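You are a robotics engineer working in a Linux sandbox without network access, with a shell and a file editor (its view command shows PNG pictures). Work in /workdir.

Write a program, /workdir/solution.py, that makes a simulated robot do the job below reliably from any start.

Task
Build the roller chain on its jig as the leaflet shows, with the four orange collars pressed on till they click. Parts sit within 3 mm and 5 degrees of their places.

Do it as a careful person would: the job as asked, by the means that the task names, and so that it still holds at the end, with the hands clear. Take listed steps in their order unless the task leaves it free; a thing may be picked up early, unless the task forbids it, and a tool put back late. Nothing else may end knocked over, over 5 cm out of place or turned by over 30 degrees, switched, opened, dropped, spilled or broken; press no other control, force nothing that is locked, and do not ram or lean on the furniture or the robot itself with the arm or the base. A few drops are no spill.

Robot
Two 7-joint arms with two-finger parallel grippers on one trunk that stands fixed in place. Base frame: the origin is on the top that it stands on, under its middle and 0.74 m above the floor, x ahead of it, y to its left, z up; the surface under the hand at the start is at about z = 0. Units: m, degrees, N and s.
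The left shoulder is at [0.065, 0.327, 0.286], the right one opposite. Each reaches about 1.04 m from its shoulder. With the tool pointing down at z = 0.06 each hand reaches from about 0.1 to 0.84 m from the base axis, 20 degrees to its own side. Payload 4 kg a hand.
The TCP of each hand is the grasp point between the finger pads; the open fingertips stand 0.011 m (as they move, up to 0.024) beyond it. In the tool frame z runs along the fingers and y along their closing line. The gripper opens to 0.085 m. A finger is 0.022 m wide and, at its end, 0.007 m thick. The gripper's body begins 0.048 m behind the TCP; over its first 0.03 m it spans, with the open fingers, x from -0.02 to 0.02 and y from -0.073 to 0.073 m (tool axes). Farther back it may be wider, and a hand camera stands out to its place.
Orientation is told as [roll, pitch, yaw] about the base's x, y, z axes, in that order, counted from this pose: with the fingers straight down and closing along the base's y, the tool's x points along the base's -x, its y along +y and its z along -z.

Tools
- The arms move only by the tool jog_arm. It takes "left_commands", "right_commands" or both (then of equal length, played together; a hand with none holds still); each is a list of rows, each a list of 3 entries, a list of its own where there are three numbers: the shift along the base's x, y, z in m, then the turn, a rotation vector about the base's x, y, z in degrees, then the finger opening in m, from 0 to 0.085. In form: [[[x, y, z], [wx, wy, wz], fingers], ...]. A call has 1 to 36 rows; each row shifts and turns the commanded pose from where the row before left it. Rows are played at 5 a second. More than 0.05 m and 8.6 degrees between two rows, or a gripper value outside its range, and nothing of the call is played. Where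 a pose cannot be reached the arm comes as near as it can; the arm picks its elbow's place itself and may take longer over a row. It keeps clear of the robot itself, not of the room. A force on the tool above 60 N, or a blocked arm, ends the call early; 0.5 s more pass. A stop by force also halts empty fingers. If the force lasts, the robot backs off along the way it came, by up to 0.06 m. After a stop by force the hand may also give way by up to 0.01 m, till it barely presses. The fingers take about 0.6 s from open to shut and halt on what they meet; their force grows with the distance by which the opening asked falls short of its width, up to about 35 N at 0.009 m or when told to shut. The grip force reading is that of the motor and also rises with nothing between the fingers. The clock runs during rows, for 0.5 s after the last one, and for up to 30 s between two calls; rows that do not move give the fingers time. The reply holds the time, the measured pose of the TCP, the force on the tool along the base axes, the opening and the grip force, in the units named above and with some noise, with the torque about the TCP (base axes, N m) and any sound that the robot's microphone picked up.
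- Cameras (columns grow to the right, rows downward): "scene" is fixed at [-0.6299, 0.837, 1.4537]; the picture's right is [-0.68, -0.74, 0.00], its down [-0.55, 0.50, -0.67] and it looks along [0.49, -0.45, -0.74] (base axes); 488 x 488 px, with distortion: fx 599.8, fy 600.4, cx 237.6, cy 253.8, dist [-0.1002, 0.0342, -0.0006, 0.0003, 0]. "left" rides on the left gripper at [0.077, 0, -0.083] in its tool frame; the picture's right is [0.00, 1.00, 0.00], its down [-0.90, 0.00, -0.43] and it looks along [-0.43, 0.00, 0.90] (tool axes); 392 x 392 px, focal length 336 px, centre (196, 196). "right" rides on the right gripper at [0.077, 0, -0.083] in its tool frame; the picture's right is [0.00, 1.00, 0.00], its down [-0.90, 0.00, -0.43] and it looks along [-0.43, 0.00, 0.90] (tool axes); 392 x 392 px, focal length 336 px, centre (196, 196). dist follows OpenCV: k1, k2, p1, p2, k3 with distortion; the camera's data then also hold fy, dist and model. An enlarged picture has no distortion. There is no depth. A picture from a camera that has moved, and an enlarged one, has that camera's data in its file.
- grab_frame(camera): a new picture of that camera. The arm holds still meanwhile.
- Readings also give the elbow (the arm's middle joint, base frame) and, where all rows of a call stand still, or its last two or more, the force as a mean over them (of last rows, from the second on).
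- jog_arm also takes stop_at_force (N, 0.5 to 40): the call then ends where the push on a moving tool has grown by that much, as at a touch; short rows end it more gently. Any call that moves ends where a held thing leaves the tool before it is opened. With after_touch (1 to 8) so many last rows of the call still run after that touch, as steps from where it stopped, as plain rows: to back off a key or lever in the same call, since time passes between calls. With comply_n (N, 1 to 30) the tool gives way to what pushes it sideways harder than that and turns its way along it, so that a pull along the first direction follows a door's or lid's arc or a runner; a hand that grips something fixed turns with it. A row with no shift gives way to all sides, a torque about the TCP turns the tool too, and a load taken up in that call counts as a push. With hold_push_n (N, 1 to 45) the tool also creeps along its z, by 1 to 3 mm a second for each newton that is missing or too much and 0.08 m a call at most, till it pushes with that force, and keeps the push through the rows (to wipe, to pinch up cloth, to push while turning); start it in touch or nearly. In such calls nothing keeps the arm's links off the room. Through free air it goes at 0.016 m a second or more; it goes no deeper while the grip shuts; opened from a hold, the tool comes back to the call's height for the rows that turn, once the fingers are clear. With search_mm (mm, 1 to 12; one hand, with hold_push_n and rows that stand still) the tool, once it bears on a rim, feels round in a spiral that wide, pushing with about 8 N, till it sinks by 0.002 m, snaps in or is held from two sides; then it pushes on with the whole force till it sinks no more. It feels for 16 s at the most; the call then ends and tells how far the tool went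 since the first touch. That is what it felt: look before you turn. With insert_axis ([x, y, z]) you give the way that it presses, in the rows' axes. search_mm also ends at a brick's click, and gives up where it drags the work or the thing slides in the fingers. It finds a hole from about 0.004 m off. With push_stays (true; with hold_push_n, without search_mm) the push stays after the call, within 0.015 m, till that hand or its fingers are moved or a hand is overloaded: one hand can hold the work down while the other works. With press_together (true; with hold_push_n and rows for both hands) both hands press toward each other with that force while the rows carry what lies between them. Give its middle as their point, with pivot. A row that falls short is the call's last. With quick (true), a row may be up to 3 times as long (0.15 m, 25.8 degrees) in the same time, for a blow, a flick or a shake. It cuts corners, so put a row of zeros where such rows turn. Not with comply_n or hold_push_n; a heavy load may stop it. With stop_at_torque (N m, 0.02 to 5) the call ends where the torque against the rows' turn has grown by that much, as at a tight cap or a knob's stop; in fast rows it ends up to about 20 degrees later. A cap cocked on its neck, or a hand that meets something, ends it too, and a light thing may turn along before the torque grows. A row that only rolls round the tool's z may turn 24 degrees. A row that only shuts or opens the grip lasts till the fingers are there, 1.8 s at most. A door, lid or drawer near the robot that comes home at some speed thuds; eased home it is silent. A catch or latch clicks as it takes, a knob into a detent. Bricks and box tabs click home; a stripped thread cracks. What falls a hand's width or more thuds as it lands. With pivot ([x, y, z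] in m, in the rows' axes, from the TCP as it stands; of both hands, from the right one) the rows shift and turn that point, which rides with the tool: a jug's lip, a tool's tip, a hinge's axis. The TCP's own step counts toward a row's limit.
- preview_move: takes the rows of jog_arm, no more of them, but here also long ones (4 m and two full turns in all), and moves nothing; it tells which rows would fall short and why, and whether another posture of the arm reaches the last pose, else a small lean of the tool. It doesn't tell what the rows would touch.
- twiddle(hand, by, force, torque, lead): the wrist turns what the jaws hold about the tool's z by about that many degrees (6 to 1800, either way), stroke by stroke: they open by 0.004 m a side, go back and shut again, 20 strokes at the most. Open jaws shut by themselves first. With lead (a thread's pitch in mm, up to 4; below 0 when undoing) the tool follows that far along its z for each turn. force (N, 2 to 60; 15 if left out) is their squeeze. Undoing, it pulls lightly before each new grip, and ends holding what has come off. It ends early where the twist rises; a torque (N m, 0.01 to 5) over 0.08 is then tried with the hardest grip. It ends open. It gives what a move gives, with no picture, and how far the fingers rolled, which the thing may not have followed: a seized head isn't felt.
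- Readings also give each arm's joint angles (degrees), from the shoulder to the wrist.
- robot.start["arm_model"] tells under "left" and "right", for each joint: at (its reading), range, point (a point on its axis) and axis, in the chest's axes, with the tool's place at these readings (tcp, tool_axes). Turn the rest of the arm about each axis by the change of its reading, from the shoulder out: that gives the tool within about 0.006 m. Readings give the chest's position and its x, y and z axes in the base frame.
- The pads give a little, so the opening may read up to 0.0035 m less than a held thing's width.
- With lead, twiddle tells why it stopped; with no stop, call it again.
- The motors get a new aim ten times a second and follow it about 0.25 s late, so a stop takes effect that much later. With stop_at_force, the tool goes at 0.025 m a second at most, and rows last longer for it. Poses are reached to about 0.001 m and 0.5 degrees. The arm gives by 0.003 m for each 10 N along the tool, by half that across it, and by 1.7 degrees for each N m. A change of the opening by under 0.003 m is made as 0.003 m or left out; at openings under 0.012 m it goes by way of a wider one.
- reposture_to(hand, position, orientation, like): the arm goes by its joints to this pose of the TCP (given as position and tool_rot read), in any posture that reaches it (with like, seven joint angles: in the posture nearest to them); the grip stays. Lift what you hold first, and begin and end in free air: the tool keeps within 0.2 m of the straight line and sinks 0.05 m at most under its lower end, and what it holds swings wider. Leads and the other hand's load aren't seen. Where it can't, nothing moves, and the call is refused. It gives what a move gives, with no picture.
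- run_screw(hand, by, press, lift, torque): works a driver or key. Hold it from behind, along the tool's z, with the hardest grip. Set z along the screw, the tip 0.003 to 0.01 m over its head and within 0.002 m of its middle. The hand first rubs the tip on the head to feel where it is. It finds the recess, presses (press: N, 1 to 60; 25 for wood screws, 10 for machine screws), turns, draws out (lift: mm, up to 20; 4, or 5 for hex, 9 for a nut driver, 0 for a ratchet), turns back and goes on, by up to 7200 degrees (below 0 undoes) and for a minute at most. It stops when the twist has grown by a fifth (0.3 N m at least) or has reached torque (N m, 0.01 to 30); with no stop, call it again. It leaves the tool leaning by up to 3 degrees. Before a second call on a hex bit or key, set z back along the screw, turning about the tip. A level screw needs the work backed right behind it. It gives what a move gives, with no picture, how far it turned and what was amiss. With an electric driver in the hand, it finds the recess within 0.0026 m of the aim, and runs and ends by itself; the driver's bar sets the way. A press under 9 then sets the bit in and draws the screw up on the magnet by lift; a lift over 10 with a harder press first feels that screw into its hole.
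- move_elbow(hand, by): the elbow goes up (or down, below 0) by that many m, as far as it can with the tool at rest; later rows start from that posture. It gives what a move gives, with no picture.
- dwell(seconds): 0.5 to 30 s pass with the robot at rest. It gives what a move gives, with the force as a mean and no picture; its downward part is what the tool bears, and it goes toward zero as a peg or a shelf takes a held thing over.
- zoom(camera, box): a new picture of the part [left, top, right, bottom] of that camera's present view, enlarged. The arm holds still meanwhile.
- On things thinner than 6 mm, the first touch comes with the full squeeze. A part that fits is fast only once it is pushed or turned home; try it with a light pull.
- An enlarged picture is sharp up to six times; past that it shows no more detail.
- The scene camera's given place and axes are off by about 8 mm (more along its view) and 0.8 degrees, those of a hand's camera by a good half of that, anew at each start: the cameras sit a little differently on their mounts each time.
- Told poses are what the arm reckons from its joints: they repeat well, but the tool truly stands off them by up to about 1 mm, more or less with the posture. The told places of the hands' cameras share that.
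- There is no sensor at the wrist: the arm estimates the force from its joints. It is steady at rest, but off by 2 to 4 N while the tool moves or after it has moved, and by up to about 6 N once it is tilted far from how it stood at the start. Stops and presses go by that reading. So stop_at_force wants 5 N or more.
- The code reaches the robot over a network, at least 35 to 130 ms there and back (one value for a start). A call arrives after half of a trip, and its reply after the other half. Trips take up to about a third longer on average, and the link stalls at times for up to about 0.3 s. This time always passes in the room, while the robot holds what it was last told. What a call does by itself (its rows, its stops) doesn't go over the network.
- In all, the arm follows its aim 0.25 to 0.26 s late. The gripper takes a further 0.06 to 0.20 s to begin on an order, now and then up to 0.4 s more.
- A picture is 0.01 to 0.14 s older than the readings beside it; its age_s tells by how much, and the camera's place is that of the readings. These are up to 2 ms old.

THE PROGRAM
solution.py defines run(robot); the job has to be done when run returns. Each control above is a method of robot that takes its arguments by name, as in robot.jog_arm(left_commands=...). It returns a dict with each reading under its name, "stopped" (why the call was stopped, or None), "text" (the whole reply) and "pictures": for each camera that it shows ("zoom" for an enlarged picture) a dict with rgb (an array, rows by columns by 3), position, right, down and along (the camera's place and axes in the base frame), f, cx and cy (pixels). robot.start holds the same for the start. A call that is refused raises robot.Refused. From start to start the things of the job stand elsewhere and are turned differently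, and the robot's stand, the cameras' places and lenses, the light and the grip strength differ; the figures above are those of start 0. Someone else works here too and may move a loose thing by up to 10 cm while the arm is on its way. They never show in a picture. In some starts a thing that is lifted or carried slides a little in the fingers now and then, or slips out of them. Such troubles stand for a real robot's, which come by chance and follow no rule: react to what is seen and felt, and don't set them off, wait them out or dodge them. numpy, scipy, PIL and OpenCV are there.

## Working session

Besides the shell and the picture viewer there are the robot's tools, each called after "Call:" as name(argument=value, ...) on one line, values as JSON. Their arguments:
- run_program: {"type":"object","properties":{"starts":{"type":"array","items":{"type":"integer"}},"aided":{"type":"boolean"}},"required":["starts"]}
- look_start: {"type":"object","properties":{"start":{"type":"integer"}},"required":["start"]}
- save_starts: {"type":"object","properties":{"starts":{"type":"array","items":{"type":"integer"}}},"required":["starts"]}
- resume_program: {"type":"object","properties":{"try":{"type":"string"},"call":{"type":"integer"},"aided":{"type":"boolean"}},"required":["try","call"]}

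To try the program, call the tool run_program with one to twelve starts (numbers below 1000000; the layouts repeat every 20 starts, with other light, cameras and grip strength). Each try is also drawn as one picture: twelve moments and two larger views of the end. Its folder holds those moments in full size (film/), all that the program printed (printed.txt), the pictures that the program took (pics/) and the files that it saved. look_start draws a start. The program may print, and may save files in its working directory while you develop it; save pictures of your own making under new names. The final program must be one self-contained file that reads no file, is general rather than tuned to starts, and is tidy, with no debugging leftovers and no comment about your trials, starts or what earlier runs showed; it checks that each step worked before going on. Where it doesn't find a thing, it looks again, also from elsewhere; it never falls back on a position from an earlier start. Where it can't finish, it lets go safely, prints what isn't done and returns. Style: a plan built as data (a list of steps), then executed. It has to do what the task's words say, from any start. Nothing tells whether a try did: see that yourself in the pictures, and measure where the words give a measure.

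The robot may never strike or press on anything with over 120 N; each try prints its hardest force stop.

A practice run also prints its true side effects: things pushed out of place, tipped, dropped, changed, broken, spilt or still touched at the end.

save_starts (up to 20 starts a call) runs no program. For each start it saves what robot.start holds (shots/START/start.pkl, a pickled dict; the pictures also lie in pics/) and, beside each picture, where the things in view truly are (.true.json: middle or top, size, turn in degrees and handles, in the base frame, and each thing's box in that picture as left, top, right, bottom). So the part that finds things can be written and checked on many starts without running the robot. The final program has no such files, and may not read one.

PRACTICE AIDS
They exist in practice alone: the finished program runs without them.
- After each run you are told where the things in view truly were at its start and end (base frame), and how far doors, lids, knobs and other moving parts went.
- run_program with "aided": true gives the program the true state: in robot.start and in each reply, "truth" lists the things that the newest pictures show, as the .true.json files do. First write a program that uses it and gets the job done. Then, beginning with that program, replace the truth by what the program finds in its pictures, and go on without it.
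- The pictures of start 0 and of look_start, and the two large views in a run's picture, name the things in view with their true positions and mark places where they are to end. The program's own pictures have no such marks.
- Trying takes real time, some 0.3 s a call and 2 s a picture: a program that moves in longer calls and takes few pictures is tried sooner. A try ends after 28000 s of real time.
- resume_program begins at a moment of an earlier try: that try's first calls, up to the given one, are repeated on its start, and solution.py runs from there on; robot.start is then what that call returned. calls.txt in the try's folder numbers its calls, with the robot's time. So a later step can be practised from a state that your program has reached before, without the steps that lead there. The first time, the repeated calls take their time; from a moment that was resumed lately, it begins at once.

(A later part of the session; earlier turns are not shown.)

```bash
cd /workdir && cat src/d_vision.py
```

```text
# ---------------------------------------------------------------- vision

Fit = namedtuple('Fit', 'pose score count')

FOCAL, PIXELS = 336.1, 392
CELL = 5 * MM
CAMERA_ON_TOOL = Pose((0.077, 0, -0.083), turn('y', -25.5) @ turn('z', 90))


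class Sight:
    """What a hand camera at some place can see past its own fingers."""

    def __init__(self, tool, mount, opening, focal=FOCAL, centre=(PIXELS / 2, PIXELS / 2)):
        self.tool, self.fingers = tool, fingers(tool, opening + 2.4 * MM)
        self.focal, self.centre = focal, np.array(centre) - 0.5
        self.set_mount(mount)

    def set_mount(self, mount):
        """Places the camera: the mount is how it sits off its nominal place on the tool."""
        self.camera = self.tool * CAMERA_ON_TOOL * mount

    def project(self, points):
        local = self.camera.inverse()(points)
        depth = np.maximum(local[..., 2], 1e-3)
        return self.centre + self.focal * local[..., :2] / depth[..., None], depth

    def ray(self, pixels):
        flat = (np.asarray(pixels, float) - self.centre) / self.focal
        return np.concatenate([flat, np.ones_like(flat[..., :1])], axis=-1) @ self.camera.R.T

    def at_height(self, pixels, z):
        ray = self.ray(pixels)
        return self.camera.t + ray * ((z - self.camera.t[2]) / np.minimum(ray[..., 2:], -1e-3))

    def clear(self, points, others=(), margin=3):
        """Which points are in the picture and hidden neither by the fingers nor by the other bodies."""
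        pixels, depth = self.project(points)
        clear = (depth > 0.02) & (pixels.min(1) > margin) & (pixels.max(1) < PIXELS - 1 - margin)
        for body, grow in [(self.fingers, 1.2 * MM)] + [(other, -0.1 * MM) for other in others]:
            back = body.pose.inverse()
            clear[clear] = ~body.shape.hides(back(points[clear]), back(self.camera.t), grow)
        return clear

    def outline(self, body, others=()):
        """The body's visible edge points: places, pixels, unit normals in the picture, depths."""
        points, tangents = body.shape.edges(body.pose.inverse()(self.camera.t))
        points, tangents = body.pose(points), tangents @ body.pose.R.T
        keep = self.clear(points, [body, *others])
        points, tangents = points[keep], tangents[keep]
        pixels, depth = self.project(points)
        along = unit(self.project(points + 1e-4 * tangents)[0] - pixels)
        return points, pixels, np.c_[-along[:, 1], along[:, 0]], depth


class View(Sight):
    """A hand camera's picture."""

    def __init__(self, picture, mount, tcp, opening):
        axes = np.column_stack([picture['right'], picture['down'], picture['along']])
        tool = Pose(tcp, Rotation.from_matrix(axes).as_matrix() @ CAMERA_ON_TOOL.R.T)
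        super().__init__(tool, mount, opening, picture['f'], (picture['cx'], picture['cy']))
        rgb = np.asarray(picture['rgb'], np.float32)
        self.rgb = cv2.GaussianBlur(rgb, (0, 0), 0.8)
        self.smooth = cv2.GaussianBlur(20 * np.sqrt(rgb + 12), (0, 0), 0.8)
        self.fields = {}

    def colours(self, points):
        """Red, green and blue where the points show."""
        return self.sample(self.rgb, self.project(points)[0]).T

    def sample(self, image, pixels):
        flat = pixels.reshape(len(pixels), -1, 2).astype(np.float32)
        values = cv2.remap(image, flat[..., 0], flat[..., 1], cv2.INTER_LINEAR, borderMode=cv2.BORDER_REPLICATE)
        return values.reshape(*pixels.shape[:-1], -1)

    def edge_offsets(self, pixels, normals, width):
        """For each point, the offset in pixels to the likeliest edge along its normal, and that edge's weight."""
        reach = math.ceil(width) + 2
        steps = np.arange(-reach, reach + 1.0)
        tangents = np.c_[normals[:, 1], -normals[:, 0]]
        line = pixels[:, None] + steps[:, None] * normals[:, None]
        profile = sum(self.sample(self.smooth, line + k * tangents[:, None]) for k in (-1.5, 0, 1.5)) / 3
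        slope = np.linalg.norm(profile[:, 2:] - profile[:, :-2], axis=2) / 2
        before, here, after = slope[:, :-2], slope[:, 1:-1], slope[:, 2:]
        steps = steps[2:-2]
        merit = np.sqrt(here) * ((here >= before) & (here > after)) * np.exp(-(steps / width) ** 2)
        rows, best = np.arange(len(pixels)), merit.argmax(1)
        a, b, c = before[rows, best], here[rows, best], after[rows, best]
        offsets = steps[best] + (0.5 * (a - c) / np.minimum(a - 2 * b + c, -1e-6)).clip(-0.5, 0.5)
        return offsets, (merit.max(1) > 0) * b ** 2 / (b ** 2 + 4.0 ** 2)

    def field(self, shrink):
        """Edge directions as doubled angles, of length up to 1, in the picture shrunk by a whole factor."""
        if shrink not in self.fields:
            side = PIXELS // shrink
            small = cv2.resize(self.smooth[:side * shrink, :side * shrink], (side, side), interpolation=cv2.INTER_AREA)
            dx, dy = (cv2.Sobel(small, cv2.CV_32F, *order, scale=1 / 8) for order in ((1, 0), (0, 1)))
            xx, yy, xy = (dx * dx).sum(2), (dy * dy).sum(2), (dx * dy).sum(2)
            field = np.dstack([xx - yy, 2 * xy]) / (xx + yy + 5.0 ** 2)[..., None]
            self.fields[shrink] = cv2.GaussianBlur(field, (0, 0), 0.6)
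        return self.fields[shrink]


def doubled(normals):
    return np.c_[normals[:, 0] ** 2 - normals[:, 1] ** 2, 2 * normals[:, 0] * normals[:, 1]]


def balance(normals):
    """Weights, 1 on average, with which the edges of each direction count about the same in all."""
    weights = 1 / (0.1 + ((normals @ (normals.T @ normals / len(normals))) * normals).sum(1))
    return weights / weights.mean()


def sweep(view, shape, poses, reach, others=(), slide=UP, least=0.1):
    """Tries the poses at all shifts up to reach, square to slide; returns the peaks (merit, pose), best first."""
    found = []
    for pose in poses:
        points, pixels, normals, depth = view.outline(Body(shape, pose), others)
        if len(points) < 12:
            continue
        scale = view.focal / depth.mean()
        shrink = max(1, round(scale * shape.spacing / 2))
        span = math.ceil(reach * scale / shrink)
        cells = np.round((pixels + 0.5) / shrink - 0.5).astype(int)
        low, high = cells.min(0), cells.max(0) + 1
        template = np.zeros((*(high - low)[::-1], 2), np.float32)
        votes = doubled(normals) * balance(normals)[:, None] / (len(points) + 8)
        np.add.at(template, tuple((cells - low).T[::-1]), votes)
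        field = np.pad(view.field(shrink), ((span, span + 2), (span, span + 2), (0, 0)))
        merit = cv2.matchTemplate(field[low[1]:high[1] + 2 * span, low[0]:high[0] + 2 * span], template, cv2.TM_CCORR)
        window = np.ones((2 * round(8 * MM * scale / shrink) + 1,) * 2, np.uint8)
        v, u = np.nonzero((merit > least) & (merit >= cv2.dilate(merit, window)))
        middle = points.mean(0)
        rays = view.ray(view.project(middle)[0] + shrink * np.c_[u - span, v - span])
        moved = view.camera.t + rays * ((middle - view.camera.t) @ slide / (rays @ slide))[:, None]
        found += [(value, pose.shifted(place - middle)) for value, place in zip(merit[v, u], moved)]
    return sorted(found, key=lambda item: -item[0])


def edge_equations(view, body, others, width):
    """One equation for each edge point: place, its pull per m of shift, offset in m, weight and agreement."""
    points, pixels, normals, depth = view.outline(body, others)
    if len(points) == 0:
        return points, points, depth, depth, depth
    scale = view.focal / depth
    window = max(1.8, width * scale.mean())
    offsets, strength = view.edge_offsets(pixels, normals, window)
    slant = (normals * (pixels - view.centre)).sum(1) / view.focal
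    pull = np.c_[normals, -slant] @ view.camera.R.T
    weight = strength / (1 + (offsets / (0.45 * window)) ** 2) ** 2
    aligned = (view.sample(view.field(1), pixels + offsets[:, None] * normals) * doubled(normals)).sum(1) > 0.05
    agreement = balance(normals) * strength * aligned / (1 + (offsets / np.maximum(1.0, 0.28 * MM * scale)) ** 4)
    return points, pull, offsets / scale, weight, agreement


def twist_rows(points, pull, origin, axes):
    return np.c_[pull @ axes, np.cross(points - origin, pull) @ axes]


def spread(shift, angle):
    """How far a pose is expected to be off: three shifts in mm and three turns in degrees."""
    return np.r_[np.array(shift) * MM, np.radians(angle)]


EDGE_NOISE = 0.25 * MM
WIDTHS = (1.5 * MM, 1.0 * MM, 0.7 * MM, 0.5 * MM, 0.35 * MM, 0.35 * MM)
STANDING = spread((10, 10, 0.4), (0.1, 0.1, 10))
SPOTTED = spread((10, 10, 2), (0.1, 0.1, 10))
GLIMPSED = spread((10, 10, 3), (4, 4, 10))
FALLEN = spread((10, 10, 10), (6, 6, 10))
IN_HAND = spread((2.5, 0.7, 5), (1, 5, 1))


def refine(views, shape, pose, sigma=STANDING, others=(), axes=np.eye(3), widths=WIDTHS):
    """Fits a shape's edges to the pictures' edges; the score is the share of them that was found."""
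    total, agreement = np.zeros(6), []
    for width in widths:
        parts = [edge_equations(view, Body(shape, pose), others, width) for view in views]
        points, pull, offset, weight, agreement = (np.concatenate(part) for part in zip(*parts))
        rows = twist_rows(points, pull, pose.t, axes)
        weighted = rows.T * weight / EDGE_NOISE ** 2
        step = np.linalg.solve(weighted @ rows + np.diag(sigma ** -2), weighted @ offset - total / sigma ** 2)
        total += step
        pose = pose.nudged(step, axes)
    return Fit(pose, sum(agreement) / (len(agreement) + 5), len(agreement))


def shows(view, part, others=(), count=None):
    """Whether, for each of the part's marks or the first so many, most of the spots in sight have its colour."""
    for colour, spots in part.marks[:count]:
        sunk = part.shape.distances(part.pose.inverse()(spots)) < 0.05 * MM
        spots = spots[view.clear(spots, others) & (sunk | view.clear(spots, [part]))]
        if len(spots) < 2 or colour(*view.colours(spots)).mean() < 0.5:
            return False
    return True


def along_ray(view, part, rise):
    """The part so much higher, on the same line of sight."""
    return part.shifted(view.at_height(view.project(part.middle)[0], part.middle[2] + rise) - part.middle)


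def set_down(view, part, height):
    """The part as it fits the view best with its lowest point at a known height."""
    pose = along_ray(view, part, height - part.foot).pose
    return Part(part.kind, refine([view], part.shape, pose, STANDING).pose)


def on_tray(view, part):
    """Whether the wood of a tray shows round the part."""
    skin = part.pose(part.shape.skin)
    ground = (skin + 0.008 * unit((skin - part.middle) * (1, 1, 0))) * (1, 1, 0) + TRAY_TOP * UP
    ground = ground[view.clear(ground, [part])]
    return len(ground) > 0 and is_wood(*view.colours(ground)).mean() > 0.4


def scan(view, models, others=(), sigma=SPOTTED, least=0.58):
    """The parts that a picture shows, as (score, part), best first. The models are one stance at its yaws."""
    tile, kind = PIXELS // 4, models[0].kind
    colour, spots = models[0].marks[0]
    wanted = colour(*view.rgb.transpose(2, 0, 1))
    peaks = []
    for u, v in itertools.product(range(0, PIXELS, tile), repeat=2):
        rows, columns = np.nonzero(wanted[v:v + tile, u:u + tile])
        places = view.at_height(np.c_[columns + u, rows + v][::1 + len(rows) // 200], spots[:, 2].mean())
        places = places[view.clear(places, others)] * (1, 1, 0)
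        if len(places) >= 8:
            low, high = places.min(0), places.max(0)
            poses = [model.pose.shifted((low + high) / 2) for model in models]
            peaks += sweep(view, kind.shape, poses, (high - low).max() / 2 + 0.012, least=least / 2)
    found, tried = [], []
    for _, pose in sorted(peaks, key=lambda item: -item[0]):
        part = Part(kind, pose)
        if sum(apart(part.middle, place) < 0.016 for place in tried) < 4 and shows(view, part, others, 1):
            tried.append(part.middle)
            centred = sweep(view, kind.shape, [pose], 0.005, others)
            fit = refine([view], kind.shape, centred[0][1] if centred else pose, sigma, others)
            part = Part(kind, fit.pose)
            if fit.score > least and fit.count > 0.25 * len(kind.shape.points) and shows(view, part, others):
                found.append((fit.score, part))
                tried += [part.middle] * 2
    return sorted(found, key=lambda item: -item[0])


def locate(views, shape, poses, reach, sigma, others=(), axes=np.eye(3)):
    """The best fit that begins near one of the poses, of which the first is the likeliest."""
    def merit(fit):
        shift, twist = difference(poses[0], fit.pose)
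        surprise = np.linalg.norm(np.r_[shift @ axes, np.radians(twist) @ axes] / sigma)
        return fit.score - 0.02 * min(surprise, 3)

    peaks = sweep(views[-1], shape, poses, reach, others, axes[:, 2])
    fits = [refine(views, shape, pose, sigma, others, axes) for pose in poses[:1] + [pose for _, pose in peaks[:5]]]
    fits += [refine(views, shape, max(fits, key=merit).pose, sigma, others, axes)]
    return max(fits, key=merit)


def laid_out(views, others):
    """The parts that stand upright on the table or on a tray, as (score, part), best first."""
    stands = [(kind, kind.rests[0]) for kind in PARTS] + [(PLATE, 4 * MM)]
    found = [(score, set_down(view, part, max(kind.rests) if on_tray(view, part) else 0))
             for view in views for kind, floor in stands for score, part in scan(view, stances(kind, 0, floor), others)]
    return sorted(found, key=lambda item: -item[0])


def glimpses(views, kind, floors, known, others):
    """What may be parts of a kind beside the known ones, however they lie, the likeliest first."""
    found = []
    for view, tilt, floor in itertools.product(views, {0, *kind.tilts}, floors):
        for score, part in scan(view, stances(kind, tilt, floor), others, GLIMPSED, 0.42):
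            if not any(clash(along_ray(view, part, other.middle[2] - part.middle[2]), other)
                       for other in known if other.kind is kind and apart(other.middle, part.middle) < 0.1):
                found.append((score, part))
    parts = []
    for _, part in sorted(found, key=lambda item: -item[0]):
        if all(apart(part.middle, other.middle) > 0.015 for other in parts):
            parts.append(part)
    return parts


def plausible(views, part, known):
    """Whether a fitted part is in full view, has its colours, and reaches neither into the table nor into others."""
    return (part.foot > -5 * MM and not any(clash(part, other) for other in known)
            and all(view.clear(part.pose(part.shape.skin)).mean() > 0.8 for view in views)
            and any(shows(view, part, known) for view in views))


def identify(view, glimpse, floors, known):
    """The readings (score, part) of what lies near a glimpsed part, in any stance and on any floor, best first."""
    kind, pixel = glimpse.kind, view.project(glimpse.middle)[0]
    rocks = [turn('x', a) @ turn('y', b) for a, b in itertools.product((0, -8, 8, -16, 16), repeat=2)]

    def merit(fit):
        return fit.score * plausible([view], Part(kind, fit.pose), known)

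    def readings(tilts):
        rough = []
        for floor, tilt in itertools.product(floors, tilts):
            models = stances(kind, tilt, floor)
            place = view.at_height(pixel, models[0].middle[2]) * (1, 1, 0)
            peaks = sweep(view, kind.shape, [model.pose.shifted(place) for model in models], 0.025)
            rough += [refine([view], kind.shape, pose, FALLEN, known) for _, pose in peaks[:8]]
        for fit in sorted(rough, key=lambda fit: -merit(fit) - fit.score)[:2]:
            fits = [fit]
            for _ in range(2):
                poses = [Part(kind, fits[-1].pose).turned(R).pose for R in rocks]
                fits.append(locate([view], kind.shape, poses, 0.005, FALLEN, known))
            yield max(((merit(fit), Part(kind, fit.pose)) for fit in fits), key=lambda item: item[0])

    found, tall = [], kind.height > 0.04
    for tilt in {0, *kind.tilts}:
        found += readings((tilt, tilt - 13, tilt + 13) if tall and tilt % 180 else (tilt,))
    if tall and all(score < 0.6 for score, _ in found):
        found += [*readings(range(25, 75, 11)), *readings(range(115, 165, 11))]
    return sorted(found, key=lambda item: -item[0])


def triangulate(views, parts, known):
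    """The part that fits all the views best, with its score, of those that the first view suggests."""
    def fitted(part):
        fit = refine(views, part.shape, part.pose, FALLEN, known)
        return fit.score, Part(part.kind, fit.pose)

    found = [fitted(along_ray(views[0], part, rise * MM)) for part in parts for rise in range(-12, 13, 3)]
    for _, part in sorted(found, key=lambda item: -item[0])[:3]:
        options = [option for option in (part, part.reversed()) if part.kind.round or option.pose.tilt < 110]
        found += [fitted(option.turned(turn(axis, angle))) for option in options
                  for axis, angle in (('x', 0), ('x', -6), ('x', 6), ('y', -6), ('y', 6))]
    ranked = sorted(found, key=lambda item: -item[0])
    return next((item for item in ranked if plausible(views, item[1], known)), (0, None))


def locate_held(view, part, point):
    """Where a part is that was gripped at a point and may have slid and tipped between the fingers."""
    def search(pose, reach, pitches, slides, rolls=(0,)):
        pivot = Pose(pose(point), view.tool.R)
        poses = [pivot * Pose(z * MM * UP, turn('y', pitch) @ turn('x', roll)) * pivot.inverse() * pose
                 for pitch, z, roll in itertools.product(*(sorted(v, key=abs) for v in (pitches, slides, rolls)))]
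        return locate([view], part.shape, poses, reach, IN_HAND, axes=view.tool.R)

    near = 0.008, range(-8, 9, 2), range(-3, 13, 3)
    nearer = 0.004, range(-5, 6), np.arange(-4.5, 5, 1.5)
    far = 0.02, range(-48, 49, 3), range(-12, 21, 4)
    askew = 0.008, range(-8, 9, 4), range(-4, 9, 4), range(-27, 28, 3)
    best = Fit(part.pose, 0, 0)
    for extent in (near, nearer, far, nearer, askew, nearer):
        fit = search(best.pose if extent is nearer else part.pose, *extent)
        best = max(best, fit, key=lambda fit: fit.score)
        if best.score > 0.7:
            break
    return best


def on_plumb_line(view, part, point, place):
    """The part moved along its line of sight toward the upright through the place where its point was gripped.

    One picture tells a small part's distance poorly, and a part that slides in the fingers slides down.
    """
    ray, doubt = unit(part.pose(point) - view.camera.t), 30 * MM ** 2 / part.shape.size[0]
    shift = ray[:2] @ (place - part.pose(point))[:2] / (ray[:2] @ ray[:2] + (0.5 * MM / doubt) ** 2)
    return part.shifted(shift * ray) if abs(shift) < 3 * MM else part


def survey_grid():
    x, y = np.mgrid[0.1:0.8:CELL, -0.7:0.9:CELL]
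    return np.dstack([x, y, np.zeros(x.shape)])


def tint(views):
    """By what factors light and camera have changed red, green and blue, judged by the table in the views."""
    pixels = np.concatenate([view.rgb[::6, ::6].reshape(-1, 3) for view in views])
    table = pixels[is_table(*(pixels * (0.85, 1, 1)).T)]
    return np.median(table, axis=0) / TABLE_COLOUR if len(table) > 0.1 * len(pixels) else np.ones(3)


def covered(views, colour):
    """A map of the table: where any of the views shows that colour. They come in fours, each four from one place."""
    grid = survey_grid()
    points, found = grid.reshape(-1, 3), np.zeros(grid[..., 0].size, bool)
    for first in range(0, len(views), 4):
        factors = tint(views[first:first + 4])
        for view in views[first:first + 4]:
            seen = view.clear(points)
            found[seen] |= colour(*view.colours(points[seen]) / factors[:, None])
    return found.reshape(grid.shape[:2])


class Ground:
    """Where the table is bare."""

    def __init__(self, views):
        bare = cv2.medianBlur(covered(views, is_table).astype(np.uint8), 3)
        self.grid = survey_grid()
        self.rooms = cv2.distanceTransform(np.pad(bare, 1), cv2.DIST_L2, 5)[1:-1, 1:-1] * CELL

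    def room(self, points):
        """How far the bare table reaches round the points."""
        cells = np.round((points - self.grid[0, 0])[:, :2] / CELL).astype(int)
        return self.rooms[tuple(cells.clip(0, np.array(self.rooms.shape) - 1).T)]

    def spots(self, room):
        """Places with at least so much bare table round them, well spread, the roomiest first."""
        places = self.grid[::2, ::2].reshape(-1, 3)
        places, spots = places[self.room(places) >= room], []
        for place in places[np.argsort(-self.room(places).clip(0, 2 * room), kind='stable')]:
            if all(apart(place, spot) > 0.07 for spot in spots):
                spots.append(place)
        return spots


def find_stand(views):
    """The leaflet on its stand, as two bodies, from the corners of the paper that the views show on the table."""
    mask = (covered(views, is_paper) & ~covered(views, is_table)).astype(np.uint8)
    mask = cv2.morphologyEx(mask, cv2.MORPH_CLOSE, np.ones((3, 3), np.uint8))
    mask = cv2.morphologyEx(mask, cv2.MORPH_OPEN, np.ones((3, 3), np.uint8))
    count, labels = cv2.connectedComponents(mask)
    best, stand = 0.08, []
    for label in range(1, count):
        cells = survey_grid()[labels == label]
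        left, right = (cells[np.argmax(side * cells[:, 1] - cells[:, 0])] for side in (1, -1))
        if len(cells) > 200 and abs(apart(left, right) - STAND_WIDTH) < best:
            best = abs(apart(left, right) - STAND_WIDTH)
            foot = Pose((left + right) / 2, turn('z', heading(left - right) - 90))
            stand = [Body(STAND_FACE, foot * Pose(R=turn('y', -STAND_SLANT))), Body(STAND_BACK, foot)]
    return stand


def find_holders(parts):
    """The blocks that hold the parts as they are laid out: a spacer under each plate, and one block for the pegs."""
    pegs = [part.pose.t for part in parts if part.kind is PEG]
    spacers = [Body(SPACER, part.pose) for part in parts if part.kind is PLATE and part.foot > TRAY_TOP + 5 * MM]
    return spacers + [Body(PEG_HOLDER, Pose((a + b) / 2 * (1, 1, 0), turn('z', heading(a - b))))
                      for a, b in itertools.combinations(pegs, 2) if abs(apart(a, b) - 0.07) < 0.01]


def jig_parts(pose):
    """The posts and spikes of a jig whose middle stands on the table at that pose."""
    return {name: Part(kind, pose * Pose((along * MM, 0, JIG_TOP))) for name, (kind, along) in FIXTURES.items()}


def find_jig(views):
    """The jig, as the pair of posts that has the right distance and the bar beneath it; None if there is none."""
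    posts = [(score, post, view) for view in views for score, post in scan(view, stances(POST, 0, JIG_TOP))]
    best, jig = 0.0, None
    for (score_a, a, view_a), (score_b, b, view_b) in itertools.combinations(posts, 2):
        if abs(apart(a.pose.t, b.pose.t) - 0.25) < 0.02:
            pose = Pose((a.pose.t + b.pose.t) / 2 * (1, 1, 0), turn('z', heading(a.pose.t - b.pose.t)))
            line = pose(np.array([[x, 0, 18] for x in range(-150, 151, 10)]) * MM)
            steel = np.concatenate([is_steel(*view.colours(line[view.clear(line)])) for view in (view_a, view_b)])
            merit = (score_a + score_b) * steel.mean() ** 2
            if steel.mean() > 0.5 and merit > best:
                best, jig = merit, pose
    return jig


def fit_mount(views, jig):
    """The camera's mount and the jig's pose, from views of the jig that were taken with the nominal mount."""
    heights = [jig.shifted(z * MM * UP) for z in (0, -5, 5, -10, 10)]
    loose = spread((10, 10, 10), (0.1, 0.1, 3))
    seen = [locate([view], JIG_PEGS, heights, 0.025, loose).pose for view in views]
    sigma = np.r_[spread((20, 20, 0.3), (0.01, 0.01, 3)), spread((8, 8, 8), (0.6, 0.6, 0.6))]
    mount, total = Pose(), np.zeros(12)
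    for width in (0.5 * MM,) * 2 + WIDTHS:
        normal, target, scores = np.diag(sigma ** -2), -total / sigma ** 2, []
        for view, apparent in zip(views, seen):
            points, pull, offset, weight, agreement = edge_equations(view, Body(JIG_PEGS, apparent), (), width)
            offset = offset + (pull * (points - (jig * apparent.inverse())(points))).sum(1)
            rows = np.c_[twist_rows(points, pull, jig.t, np.eye(3)),
                         -twist_rows(points, pull, view.camera.t, view.tool.R @ CAMERA_ON_TOOL.R)]
            weighted = rows.T * weight / EDGE_NOISE ** 2
            normal, target = normal + weighted @ rows, target + weighted @ offset
            scores.append(sum(agreement) / (len(agreement) + 5))
        step = np.linalg.solve(normal, target)
        total += step
        jig, mount = jig.nudged(step[:6], np.eye(3)), mount.nudged(step[6:], np.eye(3))
        for view in views:
            view.set_mount(mount)
        seen = [jig] * len(views)
    return mount, jig, scores
```

```bash
cd /workdir && cat src/e_arm.py src/g_plan.py src/z_run.py src/dev.py
```

```text
# ---------------------------------------------------------------- arms

SHOULDERS = {'left': np.array([0.06, 0.33, 0.286]), 'right': np.array([0.06, -0.33, 0.286])}
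OUTWARD = {'left': 1, 'right': -1}
UPPER_ARM, FOREARM, HAND = 0.4208, 0.3144, 0.3095
NEAREST, FARTHEST = 0.252, 0.715
BORDERLINE = 100  # the cost of a pose just beyond a limit: it is not planned for, but will do if it comes about
FINGERS_DOWN = np.diag([-1.0, 1.0, -1.0])
WIDE_OPEN = 0.085
HAND_POINTS = np.array([[0, 0.06, -0.06], [0, -0.06, -0.06], [0.085, 0, -0.085], [0, 0, -0.15], [0, 0, -HAND]])


class Aim(namedtuple('Aim', 'position yaw lean roll', defaults=(0.0, 0.0))):
    """A tool pose. The lean is about the closing line; if it is positive the camera is on the high side."""

    @classmethod
    def of(cls, pose):
        turned = pose.R @ FINGERS_DOWN
        return cls(pose.t, pose.yaw + 180, -math.degrees(math.asin(turned[2, 0])), heading(turned[2, :0:-1]))

    @property
    def pose(self):
        return Pose(self.position, turn('z', self.yaw) @ turn('y', self.lean) @ turn('x', self.roll) @ FINGERS_DOWN)

    def shifted(self, by):
        return self._replace(position=self.position + by)

    def raised(self, by):
        return self.shifted(by * UP)

    def at_height(self, z):
        return self.raised(z - self.position[2])


def wrist_offset(side, pose):
    return pose.t - HAND * pose.R[:, 2] - SHOULDERS[side]


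def joint_angles(side, pose):
    """The posture with the elbow straight up that reaches a tool pose."""
    wrist = wrist_offset(side, pose)
    span = np.linalg.norm(wrist)

    def corner(a, b, across):
        return math.degrees(math.acos(max(-1, min(1, (a * a + b * b - across * across) / (2 * a * b)))))

    elbow = 180 - corner(UPPER_ARM, FOREARM, span)
    shoulder = 90 - math.degrees(math.asin(wrist[2] / span)) - corner(UPPER_ARM, span, FOREARM)
    rest = (turn('z', heading(wrist)) @ turn('y', shoulder + elbow)).T @ pose.R @ turn('z', 180)
    sign = OUTWARD[side]
    return [-sign * heading(wrist), shoulder, 0.0, elbow, sign * heading(rest[:, 2]),
            Pose(R=rest).tilt, sign * heading((-rest[2, 0], rest[2, 1]))]


def in_range(side, aim):
    """Whether the arm can pass through a pose with its elbow up."""
    pose = aim.pose
    return np.linalg.norm(wrist_offset(side, pose)) < FARTHEST + 0.01 and 8 < joint_angles(side, pose)[5] < 116


def strain(side, aim):
    """How awkward a pose is for an arm, in the same measure as degrees of lean; infinite if out of reach."""
    pose = aim.pose
    wrist = wrist_offset(side, pose)
    span = np.linalg.norm(wrist)
    if not NEAREST - 0.01 <= span <= FARTHEST + 0.01:
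        return math.inf
    joints = joint_angles(side, pose)
    points, own = pose(HAND_POINTS), SHOULDERS[side]
    over_mast = own + wrist * max(0, min(1, -own[1] / (wrist[1] or 1e-9)))
    margins = [(min(apart(p, own) for p in points) - 0.072) / 0.03,
               (min(apart(p, own * (1, -1, 1)) for p in points) - 0.16) / 0.04,
               (min(apart(p, (0, 0)) for p in [*points, over_mast]) - 0.10) / 0.04,
               (span - NEAREST) / 0.025, (FARTHEST - span) / 0.05, (108 - abs(joints[0])) / 10,
               (110 - abs(joints[4])) / 15, (joints[5] - 12) / 15, (114 - joints[5]) / 10, (160 - abs(joints[6])) / 35]
    if min(margins) < -0.15:
        return math.inf
    return 8 * sum(max(0, 1 - margin) ** 2 for margin in margins) + BORDERLINE * (min(margins) < 0)


class Arm:
    """One arm with its gripper and camera. Both arms share the newest readings."""

    def __init__(self, robot, readings, side):
        self.robot, self.readings, self.side = robot, readings, side
        self.grip = WIDE_OPEN
        self.mount = Pose()
        self.clicked = False
        self.aim, self.trust = self.measured, 1

    def read(self, name):
        return self.readings[f'{self.side}_{name}']

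    @property
    def measured(self):
        roll, lean, yaw = self.read('tool_rot')
        return Aim(np.array(self.read('position')), yaw, lean, roll)

    def miss(self, aim):
        """How far the tool is from an aim; a degree counts as a millimetre."""
        shift, twist = difference(self.measured.pose, aim.pose)
        return max(np.linalg.norm(shift), np.linalg.norm(twist) * MM)

    def unwound(self, aim, last_joint=None):
        """The same pose, with a yaw that counts whole turns the way the last joint does."""
        if last_joint is None:
            last_joint = joint_angles(self.side, aim.pose)[6]
        rough = heading(wrist_offset(self.side, aim.pose)) - 180 - OUTWARD[self.side] * last_joint
        return aim._replace(yaw=rough + wrap(aim.yaw - rough))

    def path(self, goals, step, swing=7.5):
        """Aims through the goals, bent round the zone that is too near the shoulder and the last joint's stop."""
        aims = [self.unwound(self.aim, self.read('joint angles')[6])]
        for goal in goals:
            start, goal = aims[-1], self.unwound(goal)
            distance = np.linalg.norm(goal.position - start.position)
            count = math.ceil(max(distance / step, math.dist(start[1:], goal[1:]) / swing) - 1e-6)
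            for share in np.arange(1, count) / count:
                aim = Aim(*(a + share * (b - a) for a, b in zip(start, goal)))
                if apart(start.position, goal.position) > 0.02 or abs(goal.yaw - start.yaw) > 20:
                    wrist = wrist_offset(self.side, aim.pose)
                    lacking = math.sqrt(max(0, NEAREST ** 2 - wrist[2] ** 2)) - math.hypot(*wrist[:2])
                    aim = aim.shifted(max(0, lacking) * level(heading(wrist)))
                    aim = aim._replace(yaw=np.clip(aim.yaw, heading(wrist) - 355, heading(wrist) - 5))
                aims.append(aim)
            aims += [goal] * (count > 0)
        return aims[1:]

    def rows(self, aims, rest=0):
        rows, last = [], self.aim.pose
        for aim in aims:
            shift, twist = difference(last, aim.pose)
            parts = 1 + int(max(np.linalg.norm(shift) / 0.048, np.linalg.norm(twist) / 8.4))
            rows += [[(shift / parts).tolist(), (twist / parts).tolist(), self.grip]] * parts
            last = aim.pose
        return rows + [[[0, 0, 0], [0, 0, 0], self.grip]] * rest

    def call(self, control, **arguments):
        try:
            reply = getattr(self.robot, control)(**arguments)
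        except self.robot.Refused as refusal:
            raise Trouble(f'{control} was refused: {refusal}') from None
        self.readings.update((key, value) for key, value in reply.items() if key != 'pictures')
        self.clicked |= 'snap' in reply['text']
        return reply

    def follow(self, aims, rest=3, **options):
        """Plays the aims and rests for so many rows; returns the reply of the call that ended the move."""
        rows = self.rows(aims, rest)
        for first in range(0, len(rows), 36):
            reply = self.call('jog_arm', **{f'{self.side}_commands': rows[first:first + 36]}, **options)
            if reply['stopped']:
                self.aim, self.trust = self.measured, 1
                return reply
        self.aim = aims[-1] if aims else self.aim
        return reply

    def go(self, *goals, step=0.03, within=2.5 * MM):
        """Moves freely through the goals and makes sure that the tool has come to the last.

        Rows add up on the robot's own commanded pose, which is not told; each arrival refines what it is taken to be.
        """
        for _ in range(3):
            reply = self.follow(self.path(goals, step))
            if reply['stopped']:
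                raise Trouble(f'the {self.side} arm was stopped: {reply["stopped"]}')
            goals, miss = goals[-1:], self.miss(goals[-1])
            self.trust = min(self.trust + 1, 5) if miss < 2 * MM else 1
            twist = np.concatenate(difference(self.aim.pose, self.measured.pose)) * np.repeat((1, math.radians(1)), 3)
            self.aim = Aim.of(self.aim.pose.nudged(twist / self.trust, np.eye(3)))
            if miss < within:
                return
            log('   miss', mm(miss), self.measured, goals[-1], self.read('joint angles'))  #dev
        raise Unreached(f'the {self.side} arm does not reach its place')

    def reposture(self, aim):
        self.call('reposture_to', hand=self.side, position=aim.position.tolist(),
                  orientation=[aim.roll, aim.lean, wrap(aim.yaw)], like=joint_angles(self.side, aim.pose))
        self.aim, self.trust = self.measured, 1

    def lift_elbow(self):
        """Brings the elbow back up if it has swung aside on the way."""
        slope = math.radians(joint_angles(self.side, self.aim.pose)[1])
        sag = SHOULDERS[self.side][2] + UPPER_ARM * math.cos(slope) - self.read('elbow')[2]
        log('     posture', self.aim, np.round(self.read('joint angles')), np.round(joint_angles(self.side, self.aim.pose)), 'sag', round(sag, 3))  #dev
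        if sag > 0.03:
            aim = self.aim
            self.call('move_elbow', hand=self.side, by=float(sag))
            log('     ELBOW', self.measured, np.round(self.read('joint angles')), self.read('elbow'))  #dev
            self.go(aim, within=3 * MM)

        self.grip = float(opening)
        return self.follow([], rest=3)

    def sight(self, aim):
        return Sight(aim.pose, self.mount, self.read('opening'))

    def picture(self, left=0, top=0, side=PIXELS):
        """A new view of a square part of what the camera sees."""
        if side == PIXELS:
            picture = self.call('grab_frame', camera=self.side)['pictures'][self.side]
        else:
            picture = self.call('zoom', camera=self.side, box=[left, top, left + side, top + side])['pictures']['zoom']
        return View(picture, self.mount, self.read('position'), self.read('opening'))

    def look_at(self, bodies, margin):
        """A new view, enlarged to hold the bodies with a margin round them."""
        sight = self.sight(self.measured)
        pixels, depth = sight.project(np.vstack([body.pose(body.shape.skin) for body in bodies]))
        border = FOCAL * margin / depth[:, None].clip(0.03)
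        low, high = (pixels - border).min(0).clip(0, PIXELS), (pixels + border).max(0).clip(0, PIXELS)
        side = int(np.clip((high - low).max(), 72, PIXELS))
        return self.picture(*(int(v) for v in np.clip((low + high - side) / 2, 0, PIXELS - side)), side)

    def quarters(self):
        """Four enlarged, overlapping views that cover all that the camera sees."""
        return [self.picture(left, top, 232) for left in (0, PIXELS - 232) for top in (0, PIXELS - 232)]


# ---------------------------------------------------------------- the plan

# station: mm along the jig from its middle. height: mm of the part's foot over the table when it is home.
# supports: what it goes onto. push: N with which it is pressed home, or 0 if it slides on freely.
Step = namedtuple('Step', 'name kind station height supports push')

PLAN = [
    Step('pin 1', PIN, -75, 18, ('spike 1',), 0),
    Step('pin 2', PIN, -25, 18, ('spike 2',), 0),
    Step('pin 3', PIN, 25, 18, ('spike 3',), 0),
    Step('pin 4', PIN, 75, 18, ('spike 4',), 0),
    Step('lower plate 1-2', PLATE, -50, 22.5, ('pin 1', 'pin 2'), 0),
    Step('lower plate 3-4', PLATE, 50, 22.5, ('pin 3', 'pin 4'), 0),
    Step('inner link A-1', LINK, -100, 26.7, ('post A', 'pin 1'), 0),
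    Step('inner link 2-3', LINK, 0, 26.7, ('pin 2', 'pin 3'), 0),
    Step('inner link 4-B', LINK, 100, 26.7, ('pin 4', 'post B'), 0),
    Step('upper plate 1-2', PLATE, -50, 57.3, ('pin 1', 'pin 2'), 0),
    Step('upper plate 3-4', PLATE, 50, 57.3, ('pin 3', 'pin 4'), 0),
    Step('collar 1', COLLAR, -75, 62.4, ('pin 1',), 32),
    Step('collar 2', COLLAR, -25, 62.4, ('pin 2',), 32),
    Step('collar 3', COLLAR, 25, 62.4, ('pin 3',), 32),
    Step('collar 4', COLLAR, 75, 62.4, ('pin 4',), 32),
    Step('peg 1', PEG, -75, 48.3, ('collar 1',), 0),
    Step('peg 4', PEG, 75, 48.3, ('collar 4',), 0),
]


def run(robot):
    job = Job(robot)
    try:
        job.prepare()
        for step in PLAN:
            job.carry_out(step)
    except Trouble as trouble:
        print(f'giving up: {trouble}')
    job.withdraw()
    undone = [step.name for step in PLAN if step.name not in job.built]
    print('not done: ' + ', '.join(undone) if undone else 'the chain is built')


# ================= development hooks =================
import pickle, os, sys, time
np.set_printoptions(precision=4, suppress=True, linewidth=200)
_LOG = open('log.txt', 'w') if os.environ.get('OFFLINE') is None else sys.stdout
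_N = {'call': 0, 'view': 0, 'clock': 0, 'truth': None}
def log(*a):
    print(f"[c{_N['call']:<4d} v{_N['view']:<3d} {_N['clock']:6.1f}]", *a, file=_LOG); _LOG.flush()
def mm(v): return np.round(np.array(v) * 1000, 1).tolist()
Aim.__repr__ = lambda a: f'<{mm(a.position)} y{wrap(a.yaw):.1f} l{a.lean:.1f} r{a.roll:.1f}>'
NAME = {PIN: 'chain pin', PLATE: 'outer plate', LINK: 'inner link', COLLAR: 'snap collar', PEG: 'carrier peg'}
def truth_of(part):
    ts = [t for t in _N['truth'] or [] if t['name'] == NAME.get(part.kind)]
    if not ts: return ''
    t = min(ts, key=lambda t: np.linalg.norm(part.middle - t['centre']))
    return f"err{mm(part.middle - t['centre'])} tilt {t['tilt']}"
class Spy:
    def __init__(s, robot): s.r = robot; s.start = robot.start; s.Refused = robot.Refused; _N['truth'] = robot.start.get('truth')
    def __getattr__(s, name):
        def call(**kw):
            _N['call'] += 1; _N['kw'] = kw
            drop = _N.pop('drop', None) if name == 'jog_arm' else None
            if drop:
                key = next(k for k in kw if k.endswith('commands')); rows = kw[key] + [[[0, 0, 0], [0, 0, 0], 0]] * 20
                r = s.r.jog_arm(**{key: rows[:drop[0]] + [[a, b, drop[1]] for a, b, _ in rows[drop[0]:drop[0] + 4]]})
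                r = s.r.jog_arm(**{key: [[[0, 0, 0], [0, 0, 0], 0.0]] * 3}); r['stopped'] = 'INJECTED drop'
            else:
                r = getattr(s.r, name)(**kw)
            _N['clock'] = r.get('clock', _N['clock'])
            if r.get('truth'): _N['truth'] = r['truth']
            extra = [l for l in r['text'].split('\n') if l and not l.startswith(('left_', 'right_', 'left joints', 'right joints', 'chest', 'clock', 'every row', 'pictures', 'head'))]
            if name not in ('zoom', 'grab_frame') and (extra or r['stopped']): log('   >', name, str(r['stopped'])[:120], '|', ' / '.join(l for l in extra if not l.startswith('stopped in'))[:400], mm(r['left_position' if 'left_commands' in kw else 'right_position']))
            return r
        return call
_view_init = View.__init__
def _spy_view(self, picture, mount, tcp, opening):
    _view_init(self, picture, mount, tcp, opening)
    self.raw = np.asarray(picture['rgb']); self.n = _N['view']; _N['view'] += 1
    if os.environ.get('OFFLINE') is None:
        ok, png = cv2.imencode('.png', self.raw)
        pickle.dump(dict(pic={k: v for k, v in picture.items() if k != 'rgb'}, png=png, mount=(mount.t, mount.R), tcp=tcp, opening=opening, call=_N['call'], truth=_N['truth']), open(f'v{self.n:03d}.pkl', 'wb'))
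View.__init__ = _spy_view
def load_view(run, n, mount=None):
    d = pickle.load(open(f'{run}/v{n:03d}.pkl', 'rb'))
    v = View(dict(d['pic'], rgb=cv2.imdecode(d['png'], cv2.IMREAD_UNCHANGED)), mount or Pose(*d['mount']), d['tcp'], d['opening'])
    v.n = n; v.call = d['call']; v.truth = d['truth']
    return v
def overlay(view, bodies=(), others=(), k=2):
    im = cv2.resize(view.raw.astype(np.uint8), None, fx=k, fy=k, interpolation=cv2.INTER_CUBIC)
    for b in bodies:
        for u, v in view.outline(b, [o for o in list(bodies) + list(others) if o is not b])[1]:
            cv2.circle(im, (int(((u + .5) * k - .5) * 16), int(((v + .5) * k - .5) * 16)), 14, (255, 0, 255), -1, cv2.LINE_AA, 4)
    cv2.putText(im, str(view.n), (4, 22), 0, 0.8, (255, 0, 0), 2)
    return im
KINDS = {k.name: k for k in (*PARTS, POST, SPIKE)}
def _enc(o):
    if isinstance(o, Pose): return ('Pose', o.t, o.R)
    if isinstance(o, Part): return ('Part', o.kind.name, _enc(o.pose))
    if isinstance(o, Body): return ('Body', next(n for n in ('STAND_FACE', 'STAND_BACK', 'PEG_HOLDER', 'SPACER') if globals()[n] is o.shape), _enc(o.pose))
    if isinstance(o, Aim): return ('Aim', tuple(o))
    if isinstance(o, list): return ['list'] + [_enc(x) for x in o]
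    if isinstance(o, dict): return {k: _enc(x) for k, x in o.items()}
    return ('raw', o)
def _dec(o):
    if isinstance(o, dict): return {k: _dec(x) for k, x in o.items()}
    if o[0] == 'list': return [_dec(x) for x in o[1:]]
    if o[0] == 'Pose': return Pose(o[1], o[2])
    if o[0] == 'Part': return Part(KINDS[o[1]], _dec(o[2]))
    if o[0] == 'Body': return Body(globals()[o[1]], _dec(o[2]))
    if o[0] == 'Aim': return Aim(*o[1])
    return o[1]
def save_state(job, index):
    d = dict(job={k: _enc(getattr(job, k)) for k in ('jig', 'stand', 'holders', 'loose', 'built', 'held')}, rooms=job.ground.rooms.astype(np.float16), side=job.arm.side, index=index,
             arms={s: {k: _enc(getattr(a, k)) for k in ('grip', 'mount', 'aim')} for s, a in job.arms.items()}, readings={k: v for k, v in job.arm.readings.items() if k not in ('pictures', 'truth')})
    pickle.dump(d, open(f'state_{_N["call"]}.pkl', 'wb'))
def load_state(job, path):
    d = pickle.load(open(path, 'rb'))
    for k, v in d['job'].items(): setattr(job, k + 's' * (k == 'holder'), _dec(v))
    for s, a in d['arms'].items():
        for k, v in a.items(): setattr(job.arms[s], k, _dec(v))
    job.arm = job.arms[d['side']]
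    job.ground = Ground([])
    if 'rooms' in d: job.ground.rooms = d['rooms'].astype(np.float32)
    return d['index']
def offline_job(path):
    class R: start = pickle.load(open(path, 'rb'))['readings']; Refused = Exception
    job = Job(R); return job, load_state(job, path)
```

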